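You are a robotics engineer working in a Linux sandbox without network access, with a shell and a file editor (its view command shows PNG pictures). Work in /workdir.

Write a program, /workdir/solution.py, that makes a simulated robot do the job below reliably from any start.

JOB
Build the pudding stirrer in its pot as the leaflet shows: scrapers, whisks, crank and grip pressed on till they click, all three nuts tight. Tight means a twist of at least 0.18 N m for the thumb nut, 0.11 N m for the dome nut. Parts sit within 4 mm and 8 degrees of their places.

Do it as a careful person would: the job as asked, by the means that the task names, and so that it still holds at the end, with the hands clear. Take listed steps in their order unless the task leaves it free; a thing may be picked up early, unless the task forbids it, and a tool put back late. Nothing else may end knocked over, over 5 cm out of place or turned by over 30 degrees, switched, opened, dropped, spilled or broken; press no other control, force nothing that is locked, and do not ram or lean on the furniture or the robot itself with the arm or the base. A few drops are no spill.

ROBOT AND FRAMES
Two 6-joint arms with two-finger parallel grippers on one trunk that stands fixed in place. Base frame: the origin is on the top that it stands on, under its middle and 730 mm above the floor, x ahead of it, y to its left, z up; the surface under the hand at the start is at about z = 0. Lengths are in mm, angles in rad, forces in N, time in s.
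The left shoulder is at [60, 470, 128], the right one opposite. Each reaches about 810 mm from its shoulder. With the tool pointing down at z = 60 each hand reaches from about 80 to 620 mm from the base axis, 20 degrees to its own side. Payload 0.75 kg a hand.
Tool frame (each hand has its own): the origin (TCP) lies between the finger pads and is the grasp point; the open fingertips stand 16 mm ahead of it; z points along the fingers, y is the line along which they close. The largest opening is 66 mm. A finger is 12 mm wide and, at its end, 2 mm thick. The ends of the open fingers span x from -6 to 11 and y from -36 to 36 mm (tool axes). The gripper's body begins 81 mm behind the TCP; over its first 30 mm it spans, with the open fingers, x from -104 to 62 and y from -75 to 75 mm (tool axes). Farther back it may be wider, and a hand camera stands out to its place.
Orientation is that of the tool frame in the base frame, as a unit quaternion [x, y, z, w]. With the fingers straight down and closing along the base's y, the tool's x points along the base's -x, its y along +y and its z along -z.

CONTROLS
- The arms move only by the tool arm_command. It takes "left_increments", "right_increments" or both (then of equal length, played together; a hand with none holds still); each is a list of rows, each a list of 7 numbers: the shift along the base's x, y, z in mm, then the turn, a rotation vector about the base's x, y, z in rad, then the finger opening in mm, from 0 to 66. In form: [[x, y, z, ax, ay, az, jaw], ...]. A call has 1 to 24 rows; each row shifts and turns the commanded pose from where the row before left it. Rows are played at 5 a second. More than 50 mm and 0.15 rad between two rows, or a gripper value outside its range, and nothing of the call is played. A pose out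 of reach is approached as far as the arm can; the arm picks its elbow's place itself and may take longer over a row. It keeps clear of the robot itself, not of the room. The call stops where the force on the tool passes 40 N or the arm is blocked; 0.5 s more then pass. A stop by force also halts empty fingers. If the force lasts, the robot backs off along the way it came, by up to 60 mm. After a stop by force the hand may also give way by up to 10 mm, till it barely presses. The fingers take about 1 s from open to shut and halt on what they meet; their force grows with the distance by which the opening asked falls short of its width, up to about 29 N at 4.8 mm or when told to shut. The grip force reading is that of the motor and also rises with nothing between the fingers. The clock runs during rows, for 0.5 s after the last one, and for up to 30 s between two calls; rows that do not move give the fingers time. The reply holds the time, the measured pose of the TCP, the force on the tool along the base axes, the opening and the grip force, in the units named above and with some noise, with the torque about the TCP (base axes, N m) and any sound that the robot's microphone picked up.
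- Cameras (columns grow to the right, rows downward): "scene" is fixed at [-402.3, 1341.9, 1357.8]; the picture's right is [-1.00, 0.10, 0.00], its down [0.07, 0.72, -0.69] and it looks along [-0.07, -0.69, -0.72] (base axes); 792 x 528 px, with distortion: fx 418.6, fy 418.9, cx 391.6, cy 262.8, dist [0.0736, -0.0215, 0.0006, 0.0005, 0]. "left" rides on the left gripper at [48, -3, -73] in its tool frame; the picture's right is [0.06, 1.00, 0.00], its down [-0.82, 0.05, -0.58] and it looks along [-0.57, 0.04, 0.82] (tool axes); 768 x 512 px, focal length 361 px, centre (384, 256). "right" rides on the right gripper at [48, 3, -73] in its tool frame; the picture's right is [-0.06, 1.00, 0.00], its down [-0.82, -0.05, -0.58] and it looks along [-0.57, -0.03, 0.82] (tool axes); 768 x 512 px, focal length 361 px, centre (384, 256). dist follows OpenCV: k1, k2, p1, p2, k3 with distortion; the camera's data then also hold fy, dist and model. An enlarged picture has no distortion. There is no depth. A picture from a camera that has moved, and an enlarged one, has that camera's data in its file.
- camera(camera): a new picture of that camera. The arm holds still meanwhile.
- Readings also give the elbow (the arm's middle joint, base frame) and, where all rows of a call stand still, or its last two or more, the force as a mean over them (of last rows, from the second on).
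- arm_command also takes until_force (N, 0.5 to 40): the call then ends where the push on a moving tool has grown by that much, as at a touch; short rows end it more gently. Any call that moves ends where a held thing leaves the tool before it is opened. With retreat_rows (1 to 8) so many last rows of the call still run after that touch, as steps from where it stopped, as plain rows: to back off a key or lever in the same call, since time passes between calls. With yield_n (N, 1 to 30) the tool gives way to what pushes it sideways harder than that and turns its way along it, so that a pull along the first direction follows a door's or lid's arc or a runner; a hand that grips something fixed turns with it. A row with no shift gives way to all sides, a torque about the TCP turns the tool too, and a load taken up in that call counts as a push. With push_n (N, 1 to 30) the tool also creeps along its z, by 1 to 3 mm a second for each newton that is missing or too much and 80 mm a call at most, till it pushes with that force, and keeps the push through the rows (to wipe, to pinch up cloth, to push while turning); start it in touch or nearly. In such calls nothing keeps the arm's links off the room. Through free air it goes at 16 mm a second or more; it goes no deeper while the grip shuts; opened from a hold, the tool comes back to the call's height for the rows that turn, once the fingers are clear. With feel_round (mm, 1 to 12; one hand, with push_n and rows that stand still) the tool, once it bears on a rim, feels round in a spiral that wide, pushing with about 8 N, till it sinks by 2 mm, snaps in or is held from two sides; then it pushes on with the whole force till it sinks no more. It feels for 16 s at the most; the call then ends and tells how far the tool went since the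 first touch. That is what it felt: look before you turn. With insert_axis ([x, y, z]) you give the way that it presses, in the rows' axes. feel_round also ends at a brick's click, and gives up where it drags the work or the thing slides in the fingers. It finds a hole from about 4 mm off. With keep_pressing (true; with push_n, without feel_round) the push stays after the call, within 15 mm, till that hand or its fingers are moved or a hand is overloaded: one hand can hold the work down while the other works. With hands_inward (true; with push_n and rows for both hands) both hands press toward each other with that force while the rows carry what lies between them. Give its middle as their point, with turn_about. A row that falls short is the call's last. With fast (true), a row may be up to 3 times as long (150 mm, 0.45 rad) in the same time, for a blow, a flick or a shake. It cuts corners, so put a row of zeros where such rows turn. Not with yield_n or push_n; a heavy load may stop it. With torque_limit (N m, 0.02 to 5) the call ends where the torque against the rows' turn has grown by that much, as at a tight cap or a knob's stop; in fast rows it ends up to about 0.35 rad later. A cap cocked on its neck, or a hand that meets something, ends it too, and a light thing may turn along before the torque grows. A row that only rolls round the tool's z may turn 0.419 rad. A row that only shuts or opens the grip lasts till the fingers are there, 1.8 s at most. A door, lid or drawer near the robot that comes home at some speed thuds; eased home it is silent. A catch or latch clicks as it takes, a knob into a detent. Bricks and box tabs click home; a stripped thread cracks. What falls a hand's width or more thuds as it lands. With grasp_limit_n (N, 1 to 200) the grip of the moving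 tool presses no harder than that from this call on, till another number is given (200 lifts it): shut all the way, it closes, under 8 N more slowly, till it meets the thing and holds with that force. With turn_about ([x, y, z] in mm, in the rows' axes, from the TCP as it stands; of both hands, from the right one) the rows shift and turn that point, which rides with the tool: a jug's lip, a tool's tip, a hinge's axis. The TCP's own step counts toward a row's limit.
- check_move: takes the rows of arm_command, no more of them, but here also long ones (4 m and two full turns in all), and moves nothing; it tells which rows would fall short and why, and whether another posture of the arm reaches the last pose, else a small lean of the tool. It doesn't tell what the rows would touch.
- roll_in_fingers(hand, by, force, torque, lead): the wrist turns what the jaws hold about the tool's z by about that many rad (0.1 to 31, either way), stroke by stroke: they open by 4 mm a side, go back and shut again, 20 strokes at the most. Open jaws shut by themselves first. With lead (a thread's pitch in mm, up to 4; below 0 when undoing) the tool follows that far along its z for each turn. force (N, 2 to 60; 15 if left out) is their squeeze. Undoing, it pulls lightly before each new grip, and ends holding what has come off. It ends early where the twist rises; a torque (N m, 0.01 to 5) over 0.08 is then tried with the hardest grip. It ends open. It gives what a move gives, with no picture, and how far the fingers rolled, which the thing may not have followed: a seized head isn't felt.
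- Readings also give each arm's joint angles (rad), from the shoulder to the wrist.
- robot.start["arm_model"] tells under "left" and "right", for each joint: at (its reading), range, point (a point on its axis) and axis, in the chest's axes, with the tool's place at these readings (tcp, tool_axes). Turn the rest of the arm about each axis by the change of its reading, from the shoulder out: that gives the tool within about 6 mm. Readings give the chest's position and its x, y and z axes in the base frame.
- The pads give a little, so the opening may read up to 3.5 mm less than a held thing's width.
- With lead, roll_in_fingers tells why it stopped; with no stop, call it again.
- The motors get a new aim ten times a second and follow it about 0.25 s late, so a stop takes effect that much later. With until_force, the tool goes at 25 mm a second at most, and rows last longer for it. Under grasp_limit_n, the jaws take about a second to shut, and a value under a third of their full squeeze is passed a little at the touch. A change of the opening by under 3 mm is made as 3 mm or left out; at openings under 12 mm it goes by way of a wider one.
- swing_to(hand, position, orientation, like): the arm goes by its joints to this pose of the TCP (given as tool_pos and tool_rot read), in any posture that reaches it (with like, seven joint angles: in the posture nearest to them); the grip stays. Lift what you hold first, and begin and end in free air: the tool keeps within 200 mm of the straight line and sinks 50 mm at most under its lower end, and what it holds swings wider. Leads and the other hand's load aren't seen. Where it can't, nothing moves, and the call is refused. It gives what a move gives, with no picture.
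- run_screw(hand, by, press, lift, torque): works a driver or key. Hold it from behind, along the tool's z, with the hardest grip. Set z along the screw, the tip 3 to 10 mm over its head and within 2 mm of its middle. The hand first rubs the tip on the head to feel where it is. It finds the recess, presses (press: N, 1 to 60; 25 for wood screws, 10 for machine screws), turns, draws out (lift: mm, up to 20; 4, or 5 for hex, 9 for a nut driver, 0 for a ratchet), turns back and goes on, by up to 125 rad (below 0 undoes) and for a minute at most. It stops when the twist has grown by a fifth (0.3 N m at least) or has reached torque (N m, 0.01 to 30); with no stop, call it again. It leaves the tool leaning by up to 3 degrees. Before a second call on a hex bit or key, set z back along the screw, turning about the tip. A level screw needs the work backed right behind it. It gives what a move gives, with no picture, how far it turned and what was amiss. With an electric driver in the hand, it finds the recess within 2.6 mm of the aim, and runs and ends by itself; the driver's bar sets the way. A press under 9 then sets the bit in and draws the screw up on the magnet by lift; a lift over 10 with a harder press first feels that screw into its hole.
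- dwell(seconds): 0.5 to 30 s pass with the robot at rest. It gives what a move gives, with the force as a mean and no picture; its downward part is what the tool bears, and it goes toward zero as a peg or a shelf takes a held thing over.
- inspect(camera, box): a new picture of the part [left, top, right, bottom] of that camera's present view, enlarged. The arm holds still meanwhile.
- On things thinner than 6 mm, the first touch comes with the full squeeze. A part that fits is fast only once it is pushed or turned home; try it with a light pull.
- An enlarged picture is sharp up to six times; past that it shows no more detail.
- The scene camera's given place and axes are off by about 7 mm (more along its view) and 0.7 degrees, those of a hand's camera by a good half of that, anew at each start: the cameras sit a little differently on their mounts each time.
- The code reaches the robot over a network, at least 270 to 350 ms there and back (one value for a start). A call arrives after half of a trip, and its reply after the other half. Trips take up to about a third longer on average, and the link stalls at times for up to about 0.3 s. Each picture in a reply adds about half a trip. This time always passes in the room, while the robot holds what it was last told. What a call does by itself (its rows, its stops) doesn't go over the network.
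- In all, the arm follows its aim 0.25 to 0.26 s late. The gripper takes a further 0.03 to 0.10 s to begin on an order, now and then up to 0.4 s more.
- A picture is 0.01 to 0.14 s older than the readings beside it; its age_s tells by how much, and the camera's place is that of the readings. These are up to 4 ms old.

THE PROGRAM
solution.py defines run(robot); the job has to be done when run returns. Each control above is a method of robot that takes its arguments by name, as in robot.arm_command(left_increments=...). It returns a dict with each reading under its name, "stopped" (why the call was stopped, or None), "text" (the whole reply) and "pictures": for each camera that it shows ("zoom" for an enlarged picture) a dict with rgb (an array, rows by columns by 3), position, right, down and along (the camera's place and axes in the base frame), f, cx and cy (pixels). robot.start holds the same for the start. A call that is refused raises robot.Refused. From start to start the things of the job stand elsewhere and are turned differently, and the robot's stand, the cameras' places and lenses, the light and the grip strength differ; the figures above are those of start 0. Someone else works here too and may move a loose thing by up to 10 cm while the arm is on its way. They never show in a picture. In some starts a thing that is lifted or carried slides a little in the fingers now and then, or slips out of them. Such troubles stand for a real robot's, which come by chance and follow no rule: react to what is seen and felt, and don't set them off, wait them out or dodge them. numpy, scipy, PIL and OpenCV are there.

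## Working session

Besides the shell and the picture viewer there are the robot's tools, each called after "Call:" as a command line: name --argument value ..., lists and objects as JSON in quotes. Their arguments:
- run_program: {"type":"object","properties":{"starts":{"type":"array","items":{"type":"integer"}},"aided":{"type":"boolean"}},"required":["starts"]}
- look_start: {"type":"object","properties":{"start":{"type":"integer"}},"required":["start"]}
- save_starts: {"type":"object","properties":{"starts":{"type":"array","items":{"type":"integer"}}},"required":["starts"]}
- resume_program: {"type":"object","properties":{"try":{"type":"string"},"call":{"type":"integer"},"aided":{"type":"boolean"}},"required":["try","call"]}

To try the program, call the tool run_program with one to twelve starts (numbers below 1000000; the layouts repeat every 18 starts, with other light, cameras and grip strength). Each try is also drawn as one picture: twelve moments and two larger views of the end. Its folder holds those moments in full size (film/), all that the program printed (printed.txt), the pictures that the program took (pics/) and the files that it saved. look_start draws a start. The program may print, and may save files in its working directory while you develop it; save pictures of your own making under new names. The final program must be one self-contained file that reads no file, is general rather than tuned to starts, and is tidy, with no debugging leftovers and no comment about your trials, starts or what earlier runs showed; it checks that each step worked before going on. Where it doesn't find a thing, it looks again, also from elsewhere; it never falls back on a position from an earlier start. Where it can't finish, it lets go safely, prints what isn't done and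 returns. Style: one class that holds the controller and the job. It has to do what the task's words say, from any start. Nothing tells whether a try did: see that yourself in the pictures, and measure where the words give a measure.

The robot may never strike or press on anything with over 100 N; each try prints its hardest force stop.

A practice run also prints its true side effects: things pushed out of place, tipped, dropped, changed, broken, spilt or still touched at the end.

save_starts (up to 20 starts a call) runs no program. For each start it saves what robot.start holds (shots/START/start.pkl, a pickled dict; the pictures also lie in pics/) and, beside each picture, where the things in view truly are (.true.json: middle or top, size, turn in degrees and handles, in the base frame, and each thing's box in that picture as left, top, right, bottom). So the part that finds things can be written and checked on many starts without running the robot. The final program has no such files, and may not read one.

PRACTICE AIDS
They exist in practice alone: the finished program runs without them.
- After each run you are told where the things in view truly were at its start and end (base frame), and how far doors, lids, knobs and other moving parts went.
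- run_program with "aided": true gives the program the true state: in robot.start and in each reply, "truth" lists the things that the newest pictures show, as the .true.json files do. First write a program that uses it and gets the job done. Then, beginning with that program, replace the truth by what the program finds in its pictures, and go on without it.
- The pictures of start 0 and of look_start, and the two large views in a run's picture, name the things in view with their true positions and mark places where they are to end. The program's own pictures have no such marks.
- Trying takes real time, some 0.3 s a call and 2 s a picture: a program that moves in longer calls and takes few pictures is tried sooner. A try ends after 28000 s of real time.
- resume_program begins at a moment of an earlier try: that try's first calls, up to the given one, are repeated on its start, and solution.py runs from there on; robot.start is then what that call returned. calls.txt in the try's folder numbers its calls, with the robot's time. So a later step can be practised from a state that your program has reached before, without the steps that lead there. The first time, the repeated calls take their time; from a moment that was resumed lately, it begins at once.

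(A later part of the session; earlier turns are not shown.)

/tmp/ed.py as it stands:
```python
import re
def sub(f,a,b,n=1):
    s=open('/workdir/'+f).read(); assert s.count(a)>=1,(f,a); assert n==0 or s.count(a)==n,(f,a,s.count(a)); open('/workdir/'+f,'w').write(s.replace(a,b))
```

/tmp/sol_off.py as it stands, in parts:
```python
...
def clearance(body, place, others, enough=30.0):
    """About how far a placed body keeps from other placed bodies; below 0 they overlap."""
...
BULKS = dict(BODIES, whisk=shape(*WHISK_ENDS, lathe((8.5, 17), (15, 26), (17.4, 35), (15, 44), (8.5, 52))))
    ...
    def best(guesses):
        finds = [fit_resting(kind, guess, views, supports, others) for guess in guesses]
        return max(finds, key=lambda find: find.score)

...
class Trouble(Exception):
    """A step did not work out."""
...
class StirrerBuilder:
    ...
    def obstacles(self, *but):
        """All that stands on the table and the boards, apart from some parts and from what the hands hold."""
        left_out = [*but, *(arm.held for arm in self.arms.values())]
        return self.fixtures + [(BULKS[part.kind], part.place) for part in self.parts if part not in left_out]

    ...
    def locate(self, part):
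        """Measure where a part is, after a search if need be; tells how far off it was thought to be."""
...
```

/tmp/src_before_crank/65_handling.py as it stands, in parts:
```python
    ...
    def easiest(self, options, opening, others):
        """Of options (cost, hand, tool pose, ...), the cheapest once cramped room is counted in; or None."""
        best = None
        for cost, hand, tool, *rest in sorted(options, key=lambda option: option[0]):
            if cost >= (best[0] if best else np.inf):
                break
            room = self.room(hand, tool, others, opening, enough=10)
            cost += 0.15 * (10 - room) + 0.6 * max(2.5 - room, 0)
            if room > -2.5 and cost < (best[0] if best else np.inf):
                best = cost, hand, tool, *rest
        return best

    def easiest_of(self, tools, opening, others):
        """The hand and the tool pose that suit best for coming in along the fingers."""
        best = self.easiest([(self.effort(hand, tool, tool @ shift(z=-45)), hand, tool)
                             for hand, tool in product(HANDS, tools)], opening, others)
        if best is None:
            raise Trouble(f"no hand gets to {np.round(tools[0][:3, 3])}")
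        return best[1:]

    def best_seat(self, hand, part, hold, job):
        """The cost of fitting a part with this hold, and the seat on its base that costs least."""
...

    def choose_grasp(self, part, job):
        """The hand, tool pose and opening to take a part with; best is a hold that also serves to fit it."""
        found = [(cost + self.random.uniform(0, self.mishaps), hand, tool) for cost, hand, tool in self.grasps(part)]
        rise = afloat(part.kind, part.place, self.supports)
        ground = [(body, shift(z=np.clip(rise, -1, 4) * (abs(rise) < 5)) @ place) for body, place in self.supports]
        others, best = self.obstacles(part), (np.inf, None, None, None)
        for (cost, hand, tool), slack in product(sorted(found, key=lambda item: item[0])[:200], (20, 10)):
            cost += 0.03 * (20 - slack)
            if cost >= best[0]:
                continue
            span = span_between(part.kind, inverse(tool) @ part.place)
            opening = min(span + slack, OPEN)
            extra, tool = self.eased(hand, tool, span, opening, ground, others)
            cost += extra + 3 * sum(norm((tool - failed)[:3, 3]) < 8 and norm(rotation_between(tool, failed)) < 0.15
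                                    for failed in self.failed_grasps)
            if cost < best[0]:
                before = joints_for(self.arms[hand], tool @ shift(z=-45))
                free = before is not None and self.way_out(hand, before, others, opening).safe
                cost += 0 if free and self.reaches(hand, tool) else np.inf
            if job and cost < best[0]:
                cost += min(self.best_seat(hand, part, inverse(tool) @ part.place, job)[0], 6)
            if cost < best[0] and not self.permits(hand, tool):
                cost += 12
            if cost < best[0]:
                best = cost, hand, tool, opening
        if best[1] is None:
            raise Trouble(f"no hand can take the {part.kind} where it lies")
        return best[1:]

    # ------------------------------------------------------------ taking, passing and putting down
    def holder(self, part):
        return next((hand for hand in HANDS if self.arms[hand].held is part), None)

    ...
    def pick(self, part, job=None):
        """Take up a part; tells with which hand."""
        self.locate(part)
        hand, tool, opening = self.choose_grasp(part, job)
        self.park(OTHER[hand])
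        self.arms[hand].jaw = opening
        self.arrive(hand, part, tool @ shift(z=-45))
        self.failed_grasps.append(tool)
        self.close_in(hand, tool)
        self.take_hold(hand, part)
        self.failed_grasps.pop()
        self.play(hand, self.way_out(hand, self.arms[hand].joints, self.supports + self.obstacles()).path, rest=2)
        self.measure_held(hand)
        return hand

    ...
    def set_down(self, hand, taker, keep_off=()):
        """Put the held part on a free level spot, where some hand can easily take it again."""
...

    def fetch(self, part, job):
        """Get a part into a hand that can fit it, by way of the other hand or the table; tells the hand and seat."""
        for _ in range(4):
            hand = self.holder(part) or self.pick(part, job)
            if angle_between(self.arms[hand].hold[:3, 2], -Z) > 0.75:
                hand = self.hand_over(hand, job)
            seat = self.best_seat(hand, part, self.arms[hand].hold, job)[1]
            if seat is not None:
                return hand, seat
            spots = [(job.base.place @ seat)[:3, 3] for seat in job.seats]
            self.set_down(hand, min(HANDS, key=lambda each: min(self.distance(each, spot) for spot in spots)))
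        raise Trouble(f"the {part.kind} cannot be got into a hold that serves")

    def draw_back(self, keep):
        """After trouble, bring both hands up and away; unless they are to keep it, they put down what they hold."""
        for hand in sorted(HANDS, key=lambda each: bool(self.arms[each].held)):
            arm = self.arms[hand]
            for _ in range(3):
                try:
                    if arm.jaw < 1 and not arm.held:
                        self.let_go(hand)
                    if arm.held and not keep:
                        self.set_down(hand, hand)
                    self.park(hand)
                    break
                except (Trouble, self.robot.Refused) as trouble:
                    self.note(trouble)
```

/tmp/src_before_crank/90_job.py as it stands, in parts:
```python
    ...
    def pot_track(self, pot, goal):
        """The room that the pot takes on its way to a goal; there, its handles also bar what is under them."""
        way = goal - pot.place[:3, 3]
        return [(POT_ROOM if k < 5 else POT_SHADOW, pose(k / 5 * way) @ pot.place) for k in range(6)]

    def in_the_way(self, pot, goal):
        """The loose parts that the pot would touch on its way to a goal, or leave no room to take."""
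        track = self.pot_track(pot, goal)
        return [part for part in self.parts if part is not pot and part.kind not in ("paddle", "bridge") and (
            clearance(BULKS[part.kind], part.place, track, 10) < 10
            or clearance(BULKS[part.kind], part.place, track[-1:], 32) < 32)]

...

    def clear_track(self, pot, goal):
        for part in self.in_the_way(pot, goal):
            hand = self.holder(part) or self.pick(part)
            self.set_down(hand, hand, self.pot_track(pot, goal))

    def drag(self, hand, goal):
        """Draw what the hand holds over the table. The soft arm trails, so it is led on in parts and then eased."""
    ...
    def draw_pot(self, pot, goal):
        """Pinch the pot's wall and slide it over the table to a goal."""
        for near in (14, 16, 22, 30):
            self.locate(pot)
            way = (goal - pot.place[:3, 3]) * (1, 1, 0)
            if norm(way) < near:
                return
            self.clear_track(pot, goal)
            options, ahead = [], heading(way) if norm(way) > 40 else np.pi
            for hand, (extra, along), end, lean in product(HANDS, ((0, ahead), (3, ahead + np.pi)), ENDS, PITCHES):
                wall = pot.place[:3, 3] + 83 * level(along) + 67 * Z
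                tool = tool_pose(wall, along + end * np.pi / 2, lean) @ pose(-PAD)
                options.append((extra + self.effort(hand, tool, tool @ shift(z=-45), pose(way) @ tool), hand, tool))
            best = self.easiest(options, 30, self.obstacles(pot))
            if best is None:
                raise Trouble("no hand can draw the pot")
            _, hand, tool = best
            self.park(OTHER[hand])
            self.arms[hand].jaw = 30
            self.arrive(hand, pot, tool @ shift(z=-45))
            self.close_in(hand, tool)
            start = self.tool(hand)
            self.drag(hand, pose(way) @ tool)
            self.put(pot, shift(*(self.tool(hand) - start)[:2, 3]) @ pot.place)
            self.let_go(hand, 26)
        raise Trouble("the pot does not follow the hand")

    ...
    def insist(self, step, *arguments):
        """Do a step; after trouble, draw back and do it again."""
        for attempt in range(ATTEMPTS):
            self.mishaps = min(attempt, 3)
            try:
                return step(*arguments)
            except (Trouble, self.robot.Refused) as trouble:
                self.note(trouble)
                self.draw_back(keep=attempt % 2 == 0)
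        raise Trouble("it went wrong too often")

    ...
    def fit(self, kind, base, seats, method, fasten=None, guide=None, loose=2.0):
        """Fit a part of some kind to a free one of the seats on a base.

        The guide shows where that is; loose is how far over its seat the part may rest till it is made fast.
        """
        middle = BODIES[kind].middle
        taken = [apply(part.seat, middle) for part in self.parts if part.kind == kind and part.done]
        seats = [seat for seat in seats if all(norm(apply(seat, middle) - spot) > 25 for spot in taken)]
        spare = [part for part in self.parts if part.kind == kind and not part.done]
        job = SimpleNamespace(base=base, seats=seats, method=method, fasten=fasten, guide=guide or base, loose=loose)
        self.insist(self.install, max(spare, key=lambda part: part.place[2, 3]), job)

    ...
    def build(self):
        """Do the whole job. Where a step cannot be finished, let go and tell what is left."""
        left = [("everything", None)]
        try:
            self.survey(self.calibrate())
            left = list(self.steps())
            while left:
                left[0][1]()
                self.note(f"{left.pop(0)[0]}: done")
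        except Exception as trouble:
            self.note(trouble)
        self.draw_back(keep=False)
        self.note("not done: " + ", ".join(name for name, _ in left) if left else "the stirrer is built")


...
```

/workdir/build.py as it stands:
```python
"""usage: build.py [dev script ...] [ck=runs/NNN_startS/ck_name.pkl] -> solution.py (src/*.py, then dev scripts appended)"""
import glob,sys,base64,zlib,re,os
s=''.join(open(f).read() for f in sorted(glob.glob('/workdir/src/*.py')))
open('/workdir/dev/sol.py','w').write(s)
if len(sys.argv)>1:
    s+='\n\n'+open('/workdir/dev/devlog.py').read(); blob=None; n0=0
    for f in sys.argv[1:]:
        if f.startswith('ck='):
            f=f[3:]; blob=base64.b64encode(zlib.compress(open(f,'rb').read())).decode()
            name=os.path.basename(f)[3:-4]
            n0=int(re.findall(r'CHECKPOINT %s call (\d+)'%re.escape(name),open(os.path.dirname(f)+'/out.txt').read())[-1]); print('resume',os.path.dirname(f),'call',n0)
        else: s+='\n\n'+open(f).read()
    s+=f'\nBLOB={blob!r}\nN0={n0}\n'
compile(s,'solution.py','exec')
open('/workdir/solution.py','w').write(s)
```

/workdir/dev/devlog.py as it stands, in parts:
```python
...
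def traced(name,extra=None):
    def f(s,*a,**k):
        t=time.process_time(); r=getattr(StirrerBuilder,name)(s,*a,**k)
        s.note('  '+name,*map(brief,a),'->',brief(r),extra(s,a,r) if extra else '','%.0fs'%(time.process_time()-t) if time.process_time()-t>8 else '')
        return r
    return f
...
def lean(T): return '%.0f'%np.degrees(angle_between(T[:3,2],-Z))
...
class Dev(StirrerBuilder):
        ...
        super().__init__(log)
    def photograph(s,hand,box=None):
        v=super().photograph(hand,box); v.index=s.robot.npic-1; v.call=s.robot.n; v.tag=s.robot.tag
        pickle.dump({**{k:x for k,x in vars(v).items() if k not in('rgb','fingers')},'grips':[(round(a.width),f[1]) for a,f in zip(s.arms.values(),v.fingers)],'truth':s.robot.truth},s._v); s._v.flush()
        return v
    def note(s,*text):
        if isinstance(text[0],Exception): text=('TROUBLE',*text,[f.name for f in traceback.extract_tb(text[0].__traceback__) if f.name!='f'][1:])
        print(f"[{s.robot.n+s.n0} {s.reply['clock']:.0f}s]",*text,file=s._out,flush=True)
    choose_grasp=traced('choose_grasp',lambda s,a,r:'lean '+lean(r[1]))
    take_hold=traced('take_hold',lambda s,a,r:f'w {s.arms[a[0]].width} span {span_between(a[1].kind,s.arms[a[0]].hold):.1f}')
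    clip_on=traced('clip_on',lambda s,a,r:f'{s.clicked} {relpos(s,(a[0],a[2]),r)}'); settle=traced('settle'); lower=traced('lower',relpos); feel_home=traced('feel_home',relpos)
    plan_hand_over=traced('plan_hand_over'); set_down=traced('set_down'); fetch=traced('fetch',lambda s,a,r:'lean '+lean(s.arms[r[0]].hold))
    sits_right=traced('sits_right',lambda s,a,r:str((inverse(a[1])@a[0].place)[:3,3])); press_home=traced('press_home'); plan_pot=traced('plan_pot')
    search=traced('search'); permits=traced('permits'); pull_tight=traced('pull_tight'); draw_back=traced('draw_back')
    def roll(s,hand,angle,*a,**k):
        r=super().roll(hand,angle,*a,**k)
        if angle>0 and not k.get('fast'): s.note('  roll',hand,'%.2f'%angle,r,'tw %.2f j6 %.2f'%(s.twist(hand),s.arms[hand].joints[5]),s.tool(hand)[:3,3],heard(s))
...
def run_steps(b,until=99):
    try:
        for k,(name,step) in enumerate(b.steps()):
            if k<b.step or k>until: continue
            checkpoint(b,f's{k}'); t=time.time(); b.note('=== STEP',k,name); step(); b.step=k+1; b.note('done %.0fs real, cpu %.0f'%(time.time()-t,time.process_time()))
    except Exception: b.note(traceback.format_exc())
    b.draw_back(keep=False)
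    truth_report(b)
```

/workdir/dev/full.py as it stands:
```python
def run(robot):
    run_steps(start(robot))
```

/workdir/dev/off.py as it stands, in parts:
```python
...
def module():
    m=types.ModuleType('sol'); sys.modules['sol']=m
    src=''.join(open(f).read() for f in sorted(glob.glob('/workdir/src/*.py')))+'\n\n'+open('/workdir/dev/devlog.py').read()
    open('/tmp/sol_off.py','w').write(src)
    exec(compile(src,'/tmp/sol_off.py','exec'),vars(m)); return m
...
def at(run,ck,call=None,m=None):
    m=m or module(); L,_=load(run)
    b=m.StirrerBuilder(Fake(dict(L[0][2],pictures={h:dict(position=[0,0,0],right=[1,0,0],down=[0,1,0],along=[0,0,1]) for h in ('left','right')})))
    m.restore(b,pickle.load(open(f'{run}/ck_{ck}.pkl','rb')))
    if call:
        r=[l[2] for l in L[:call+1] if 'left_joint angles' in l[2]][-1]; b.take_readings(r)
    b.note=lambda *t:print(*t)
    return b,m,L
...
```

```bash
cd /workdir; cat > /tmp/e4.py <<'E'
import sys; sys.path.insert(0,'/tmp')
from ed import sub
f='src/65_handling.py'
sub(f,'''    def choose_grasp(self, part, job):
        """The hand, tool pose and opening to take a part with; best is a hold that also serves to fit it."""
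''','''    def choose_grasp(self, part, job=None, without=None):
        """The cost, hand, tool pose and opening to take a part with; best is a hold that also serves to fit it."""
''')
sub(f,'''others, best = self.obstacles(part), (np.inf, None, None, None)''','''others, best = self.obstacles(part, without), (np.inf, None, None, None)''')
sub(f,'''        if best[1] is None:
            raise Trouble(f"no hand can take the {part.kind} where it lies")
        return best[1:]
''','''        return best

    def hemming_in(self, part):
        """A small loose part that makes this one hard to take, and is easier to take itself; or None."""
        near = [other for other in self.parts if other is not part and not other.base and BULKS[other.kind].radius < 50
                and clearance(BULKS[other.kind], other.place, [(BULKS[part.kind], part.place)]) < 25]
        costs = [max(self.choose_grasp(part, without=other)[0], self.choose_grasp(other)[0]) for other in near]
        if near and min(costs) < self.choose_grasp(part)[0] - 4 + self.mishaps:
            return near[np.argmin(costs)]
        return None
''')
sub(f,'''        self.locate(part)
        hand, tool, opening = self.choose_grasp(part, job)
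''','''        self.locate(part)
        other = job and self.hemming_in(part)
        if other:
            self.put_aside(other)
            self.locate(part)
        _, hand, tool, opening = self.choose_grasp(part, job)
        if hand is None:
            raise Trouble(f"no hand can take the {part.kind} where it lies")
''')
sub(f,'''    def fetch(self, part, job):
''','''    def put_aside(self, part, keep_off=()):
        hand = self.holder(part) or self.pick(part)
        self.set_down(hand, hand, keep_off)

    def fetch(self, part, job):
''')
sub(f,'''    def draw_back(self, keep):
        """After trouble, bring both hands up and away; unless they are to keep it, they put down what they hold."""
''','''    def draw_back(self, keep=()):
        """Bring both hands up and away; they put down what they hold, unless it is among the things to keep."""
''')
sub(f,'''                    if arm.held and not keep:''','''                    if arm.held and arm.held not in keep:''')
f='src/70_assembly.py'
f='src/90_job.py'
sub(f,'''    def clear_track(self, pot, goal):
        for part in self.in_the_way(pot, goal):
            hand = self.holder(part) or self.pick(part)
            self.set_down(hand, hand, self.pot_track(pot, goal))

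''','')
sub(f,'''            self.clear_track(pot, goal)
''','''            for part in self.in_the_way(pot, goal):
                self.put_aside(part, self.pot_track(pot, goal))
''')
sub(f,'''        """Do a step; after trouble, draw back and do it again."""''','''        """Do a step; after trouble, draw back and do it again. Every other time, its part is taken up anew."""''')
sub(f,'''self.draw_back(keep=attempt % 2 == 0)''','''self.draw_back(keep=() if attempt % 2 else arguments[:1])''')
sub(f,'''self.draw_back(keep=False)''','''self.draw_back()''')
sub('dev/devlog.py','''b.draw_back(keep=False)''','''b.draw_back()''')
sub('dev/devlog.py','''choose_grasp=traced('choose_grasp',lambda s,a,r:'lean '+lean(r[1]))''','''choose_grasp=traced('choose_grasp',lambda s,a,r:r[1] and 'lean '+lean(r[2])); hemming_in=traced('hemming_in')''')
E
python3 /tmp/e4.py; cat > /tmp/g1.py <<'E'
import sys,time; sys.path.insert(0,'/workdir/dev')
from off import *
import glob
m=module()
for run in sys.argv[1:]:
    if not os.path.exists(run+'/ck_s2.pkl'): continue
    b,_,L=at(run,'s2',m=m); out=[]; b.mishaps=0
    for p in b.parts:
        if p.kind in('pot','paddle','bridge'): continue
        near=[q for q in b.parts if q is not p and m.BULKS[q.kind].radius<50 and m.clearance(m.BULKS[p.kind],p.place,[(m.BULKS[q.kind],q.place)],30)<25]
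        if not near: continue
        t=time.time(); c=b.choose_grasp(p)[0]; alt=[(q.kind,round(b.choose_grasp(p,without=q)[0],1),round(b.choose_grasp(q)[0],1)) for q in near]
        if min(a[1] for a in alt)<c-1: out.append('%s %.1f %s %.0fs'%(p.kind,c,[(a[0],float(a[1]),float(a[2])) for a in alt],time.time()-t))
    print(run[5:],out,flush=True)
E
(python3 /tmp/g1.py runs/053_start* runs/051_start* > /tmp/g1a.txt &  python3 /tmp/g1.py runs/050_start* runs/048_start* > /tmp/g1b.txt; wait); cat /tmp/g1a.txt /tmp/g1b.txt | grep -v '\[\]$'
```

```text
053_start1022 ["scraper 4.9 [('scraper', 2.7, 10.6)] 1s", "scraper 10.6 [('scraper', 4.8, 4.9)] 1s"]
053_start1023 ["scraper 8.3 [('whisk', 1.1, 0.3)] 0s"]
053_start1024 ["scraper 9.1 [('scraper', 1.0, 3.4)] 1s"]
051_start1014 ["grip 4.0 [('bush', 1.8, 0.1)] 1s"]
051_start1017 ["crank 5.9 [('grip', 0.1, 0.2)] 0s", "scraper 5.9 [('whisk', 2.2, 2.9)] 1s"]
051_start1018 ["scraper 12.9 [('whisk', 5.1, 2.5)] 1s"]
050_start1006 ["scraper 9.5 [('scraper', 1.2, 5.1)] 1s"]
050_start1012 ["scraper 10.3 [('whisk', 8.1, 0.3)] 0s"]
050_start1013 ["dome nut 1.2 [('grip', 0.2, 0.8)] 1s"]
048_start1000 ["scraper 7.3 [('whisk', 2.0, 2.4)] 1s"]
048_start1004 ["scraper 4.2 [('scraper', 1.7, 18.1)] 1s", "scraper 18.1 [('scraper', 2.2, 4.2)] 1s"]
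048_start1005 ["scraper 5.3 [('whisk', 1.5, 0.1)] 0s"]
048_start207 ["crank 5.8 [('grip', 0.1, 0.4)] 0s", "scraper 4.1 [('whisk', 2.0, 3.0)] 1s"]
```

```bash
cd /workdir; printf 'def run(robot):\n    run_steps(start(robot),3)\n' > dev/part.py; python3 build.py dev/part.py ck=runs/053_start1022/ck_s2.pkl
```

```text
resume runs/053_start1022 call 191
```

Call:
resume_program --try "053_start1022" --call 191 --aided true

```text
start 1022: the program ran to its end; ended at 770 s after 150 calls; force stops 0; side effects: none; picture: runs/054_start1022/film.png
truly, at the start (base frame, mm): stirring pot middle [365.0, 115.0, 52.0], turned -90.0 degrees; stirrer paddle middle [427.0, 387.0, 71.0], turned -46.0 degrees; half lid middle [409.0, -190.0, 22.0], turned -177.0 degrees; half lid middle [263.0, -383.0, 19.0], turned 93.0 degrees; wooden bridge middle [357.0, -106.0, 24.0], turned 2.0 degrees; shaft bush middle [380.0, -358.0, 11.0], turned -79.0 degrees; whisk cage middle [323.0, 408.0, 41.0], turned -91.0 degrees; thumb nut middle [322.0, 328.0, 17.0], turned -91.0 degrees; pot scraper middle [157.0, 287.0, 7.0], turned 21.0 degrees; whisk cage middle [256.0, 427.0, 27.0], turned -12.0 degrees; thumb nut middle [217.0, 341.0, 17.0], turned 113.0 degrees; stirrer crank middle [290.0, -207.0, 27.0], turned -88.0 degrees; dome nut middle [331.0, -362.0, 10.0], turned 74.0 degrees; wooden grip middle [145.0, -96.0, 12.0], turned -149.0 degrees; paddle board middle [358.0, 407.0, 5.0], turned -91.0 degrees; bridge board middle [360.0, -206.0, 9.0], turned -88.0 degrees
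truly, at the end (base frame, mm): stirring pot middle [168.0, 18.0, 52.0], turned -90.0 degrees; stirrer paddle middle [167.0, 15.0, 66.0], turned -90.0 degrees; half lid middle [409.0, -190.0, 22.0], turned -177.0 degrees; half lid middle [263.0, -383.0, 19.0], turned 93.0 degrees; wooden bridge middle [357.0, -106.0, 24.0], turned 2.0 degrees; shaft bush middle [380.0, -358.0, 11.0], turned -79.0 degrees; pot scraper middle [167.0, -45.0, 38.0], turned -90.0 degrees; whisk cage middle [323.0, 408.0, 41.0], turned -91.0 degrees; thumb nut middle [322.0, 328.0, 17.0], turned -91.0 degrees; pot scraper middle [167.0, 75.0, 38.0], turned -90.0 degrees; whisk cage middle [258.0, 434.0, 27.0], turned 78.0 degrees; thumb nut middle [217.0, 341.0, 17.0], turned 113.0 degrees; stirrer crank middle [290.0, -207.0, 27.0], turned -88.0 degrees; dome nut middle [331.0, -362.0, 10.0], turned 74.0 degrees; wooden grip middle [206.0, 199.0, 12.0], turned -96.0 degrees; paddle board middle [358.0, 407.0, 5.0], turned -91.0 degrees
```

```bash
cd /workdir; grep -v "fit \|settle\|permits" runs/054_start1022/out.txt | cut -c1-190 | head -70
```

```text
[191 470s] CHECKPOINT s2 call 191
[191 470s] === STEP 2 scraper
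[205 503s]     close scraper [3, 4, 5] 0.54 at [174.36 333.27   7.89] d [-0.62  0.42  0.54] col 0.12 tilt 90.2 yaw -91.7
[206 503s]   choose_grasp scraper -> (2.44,left,T[165.8 333.8 20.9],54.00) lean 1 
[208 503s]   choose_grasp scraper -> (5.53,left,T[161.9 271.6 20. ],54.00) lean 3 
[212 503s]   choose_grasp scraper -> (15.83,left,T[129.5 324.8 21. ],66.00) lean 1 
[212 503s]   hemming_in scraper -> scraper  
[219 524s]     close scraper [6, 7, 8] 0.63 at [145.43 312.83   7.29] d [ 0.22  0.17 -0.54] col 0.17 tilt 89.8 yaw 20.8
[220 524s]   choose_grasp scraper None -> (3.99,left,T[151.3 296.4 20.6],54.00) lean 2 
[225 537s]   take_hold left scraper -> None w 29.4 span 34.0 
[231 549s]   lower left T[290.6 244.4  6.9] 6.00 -> 1.17 [ 0.16 -0.53  1.17] ['stopped in row 2 (left hand): the force on the tool changed by as much as w'] 
[233 552s]   set_down left left () -> None  
[239 565s]     close scraper [11, 12, 13] 0.72 at [174.32 333.92   7.88] d [-0.02 -0.03  0.1 ] col 0.21 tilt 90.4 yaw -91.2
[240 565s]   choose_grasp scraper . -> (8.43,left,T[165.7 334.3 20.6],54.00) lean 1 
[245 578s]   take_hold left scraper -> None w 29.4 span 34.0 
[247 580s]   plan_hand_over left . -> (T[360.  0. 190.],T[-6.6 0. 49.9],31)  
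[256 601s]   take_hold right scraper -> None w 12.2 span 13.3 
[261 612s]   fetch scraper . -> (right,T[60. 0. 5.]) lean 11 11s
[271 630s]   lower right T[168. -41.5  9.8] -> 1.99 [-0.79 -0.74  2.27] ['stopped in row 2 (right hand): the force on the tool changed by as much as '] 
[278 640s]   push right True [([-1.0, -5.0, 1.0], [-0.2, -0.7, 0.1]), ([-1.0, -3.0, 5.0], [-0.2, -0.7, -0.2]), ([-2.0, -6.0, 7.0], [-0.2, -0.6, -0.4]), ([-1.0, -2.0, 9.0], [-0.2, -0.6, -0.4]
[278 640s]   clip_on right . T[168. -41.5  9.8] -> None True [-1.38 -1.92  1.13] [] 
[280 644s]   press_home scraper -> None  
[280 644s] done 100s real, cpu 14
[280 644s] CHECKPOINT s3 call 280
[280 644s] === STEP 3 scraper
[295 683s]     close scraper [27, 28, 29] 0.81 at [290.69 243.95   8.22] d [ 0. -0. -0.] col 0.30 tilt 89.7 yaw 45.2
[295 683s]   hemming_in scraper -> None  
[296 683s]   choose_grasp scraper . -> (6.01,left,T[303. 231.7 21.2],54.00) lean 0 
[301 696s]   take_hold left scraper -> None w 29.1 span 34.0 
[303 699s]   plan_hand_over left . -> (T[360.  0. 190.],T[ 6.6 0. 49.9],31)  
[313 718s]   take_hold right scraper -> None w 12.2 span 13.3 
[318 728s]   fetch scraper . -> (right,T[-60.  0.  5.]) lean 11 
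[327 746s]   lower right T[166.5 77.3  9.9] -> 1.93 [-0.47 -1.91  1.93] ['stopped in row 2 (right hand): the force on the tool changed by as much as '] 
[336 759s]   push right True [([-0.0, -1.0, 2.0], [0.1, 0.2, -0.1]), ([-0.0, 2.0, 6.0], [0.1, 0.1, -0.1]), ([-0.0, 0.0, 7.0], [0.1, -0.0, -0.1]), ([1.0, 4.0, 11.0], [0.0, -0.2, -0.3]), ([-1.
[336 759s]   clip_on right . T[166.5 77.3  9.9] -> None True [-0.57 -2.4   0.92] [] 
[338 762s]   press_home scraper -> None  
[338 762s] done 65s real, cpu 20
[340 770s]   draw_back -> None  
[341 770s] TRUTH [('pot', 168, 18, 52, -90, 0), ('paddle', 167, 15, 66, -90, 0), ('scraper', 167, -45, 38, -90, 0), ('whisk', 323, 408, 41, -91, 0), ('scraper', 167, 75, 38, -90, 0)]
```

```bash
cd /workdir; cat > /tmp/e5.py <<'E'
import sys; sys.path.insert(0,'/tmp')
from ed import sub
sub('src/90_job.py','''max(spare, key=lambda part: part.place[2, 3]), job)''','''min(spare, key=lambda part: self.choose_grasp(part)[0] - part.place[2, 3]), job)''')
sub('src/90_job.py','''        """Fit a part of some kind to a free one of the seats on a base.
''','''        """Fit a part of some kind, the uppermost or handiest, to a free one of the seats on a base.
''')
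E
python3 /tmp/e5.py; python3 build.py; python3 dev/lint.py; python3 build.py dev/full.py; sed -n '/STEP 10/,/STEP 11/p' runs/053_start1024/out.txt | grep -v "fit group" | cut -c1-200 | head -40
```

```text
attrs never read []
undefined []
long [] 2364 lines
[854 1970s] === STEP 10 lid
[883 2046s]     fit lid [243, 244, 245] 0.64 at [ 412.27 -227.66   11.72] d [-0.04  0.07  0.79] r [-1.2  1.1  0.4] tilt 0.1 yaw 3.5
[883 2046s]     close lid [243, 244, 245] 0.64 at [ 412.27 -227.66   11.71] d [ 0. -0.  0.] col 0.00 tilt 0.1 yaw 3.5
[884 2046s]   permits right T[ 413.2 -177.8  38.8] -> True  
[885 2046s]   permits right T[ 412.4 -176.9  38.8] -> True  
[886 2046s]   permits right T[ 411.4 -176.2  38.8] -> True  
[886 2046s]   choose_grasp lid . -> (right,T[ 411.4 -176.2  38.8],41.98) lean 0 
[888 2053s]     fit lid [246] 0.81 at [ 412.31 -227.64   10.61] d [ 0.03 -0.11 -0.56] r [ 0.6 -0.2 -0. ] tilt 0.7 yaw 3.4
[891 2060s]   settle right T[ 411.4 -176.2  38.8] [ 4.5  0.  11. ] -> 0.88  
[892 2061s]   take_hold right lid -> None w 20.8 span 22.0 
[894 2063s]     fit lid [247] 0.68 at [ 411.63 -227.06   32.97] d [0.2  0.04 0.26] r [-0.1 -0.7 -0.1] tilt 0.7 yaw 3.5
[894 2063s]     fit lid [247] 0.67 at [ 411.59 -227.     32.71] d [-0.01 -0.    0.06] r [-0.1 -0.2  0.1] tilt 0.9 yaw 3.5
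[894 2063s]     fit lid [247] 0.67 at [ 411.59 -227.     32.73] d [0.18 0.04 0.31] r [-0.2 -0.9 -0.1] tilt 0.9 yaw 3.5
[894 2063s]   fetch lid . -> (right,T[-0. -1. 74.5]) lean 1 
[897 2069s]     fit lid [249] 0.70 at [188.    33.79 145.09] d [ 0.03 -0.11 -0.17] r [0.1 0.4 0.1] tilt 0.4 yaw 88.2
[897 2069s]     fit lid [249] 0.70 at [188.03  33.8  145.19] d [ 0.01 -0.   -0.02] r [ 0.   0.1 -0. ] tilt 0.3 yaw 88.2
[897 2069s]     fit lid [249] 0.72 at [188.05  33.75 145.37] d [ 0.06 -0.06 -0.24] r [0.3 0.5 0.1] tilt 0.2 yaw 88.2
[899 2074s] TROUBLE something is in the way of the right hand ['install', 'put_on', 'lay_on_rim', 'hover', 'settle']
[901 2083s]   draw_back -> None  
[907 2099s]   fetch lid . -> (right,T[-0. -1. 74.5]) lean 0 
[912 2113s]     fit lid [254] 0.46 at [187.38  29.52 131.32] d [ 0.29  0.04 -0.48] r [ 0.4 -0.6  0.8] tilt 1.0 yaw 86.8
[912 2113s]     fit lid [254] 0.40 at [187.39  29.63 132.11] d [-0.24 -0.09 -0.09] r [0.4 0.7 0.1] tilt 0.3 yaw 86.7
[912 2113s]     fit lid [254] 0.73 at [188.28  30.56 134.67] d [0.33 0.04 0.21] r [ 0.4  4.5 -0.9] tilt 4.3 yaw 88.5
[921 2133s]   settle right T[136.9 34. 118.6] [ 45.41 -24.63  23.28] -> 0.60  
[922 2133s]     fit lid [255] 0.74 at [187.23  29.66  88.87] d [-0.04  0.02  0.08] r [-0.2 -0.   0. ] tilt 0.4 yaw 87.8
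[922 2133s]     fit lid [255] 0.74 at [187.23  29.66  88.85] d [-0.  0.  0.] r [-0. -0.  0.] tilt 0.5 yaw 87.8
[922 2133s]     fit lid [255] 0.74 at [187.23  29.66  88.86] d [-0.05  0.02  0.08] r [-0.1 -0.   0. ] tilt 0.4 yaw 87.8
[922 2133s]     fit lid [255] 0.74 at [187.3   29.69  89.03] d [-0.01  0.    0.01] r [-0. -0.  0.] tilt 0.4 yaw 87.8
[923 2135s]   lower right T[186.9 30.7 76. ] -> 0.67 [0.46 0.17 0.67] [] 
[924 2135s]     fit lid [256] 0.74 at [187.51  30.96  76.89] d [ 0.22  0.06 -0.39] r [ 0.1 -0.  -0.3] tilt 0.2 yaw 87.9
[924 2135s]     fit lid [256] 0.74 at [187.51  30.96  76.91] d [ 0.    0.   -0.01] r [ 0.  0. -0.] tilt 0.2 yaw 87.9
[924 2135s]     fit lid [256] 0.74 at [187.51  30.96  76.89] d [ 0.22  0.06 -0.39] r [ 0.1 -0.  -0.3] tilt 0.2 yaw 87.9
[924 2135s]     fit lid [256] 0.64 at [187.35  30.88  76.54] d [ 0.04  0.01 -0.06] r [-0. -0. -0.] tilt 0.1 yaw 87.7
[924 2135s]   sits_right lid T[186.9 30.7 76. ] 4.50 -> True [ 0.28 -0.57  0.88] 
[934 2164s]     fit lid [257, 258, 259] 0.71 at [187.16  31.54  75.26] d [-0.34  0.68 -1.47] r [ 0.1  0.4 -0.1] tilt 0.3 yaw 87.9
[934 2164s]   sits_right lid T[186.9 30.7 76. ] 2.00 -> True [ 0.85 -0.19 -0.77] 
[934 2164s] done 114s real, cpu 157
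[934 2164s] CHECKPOINT s11 call 934
[934 2164s] === STEP 11 lid
```

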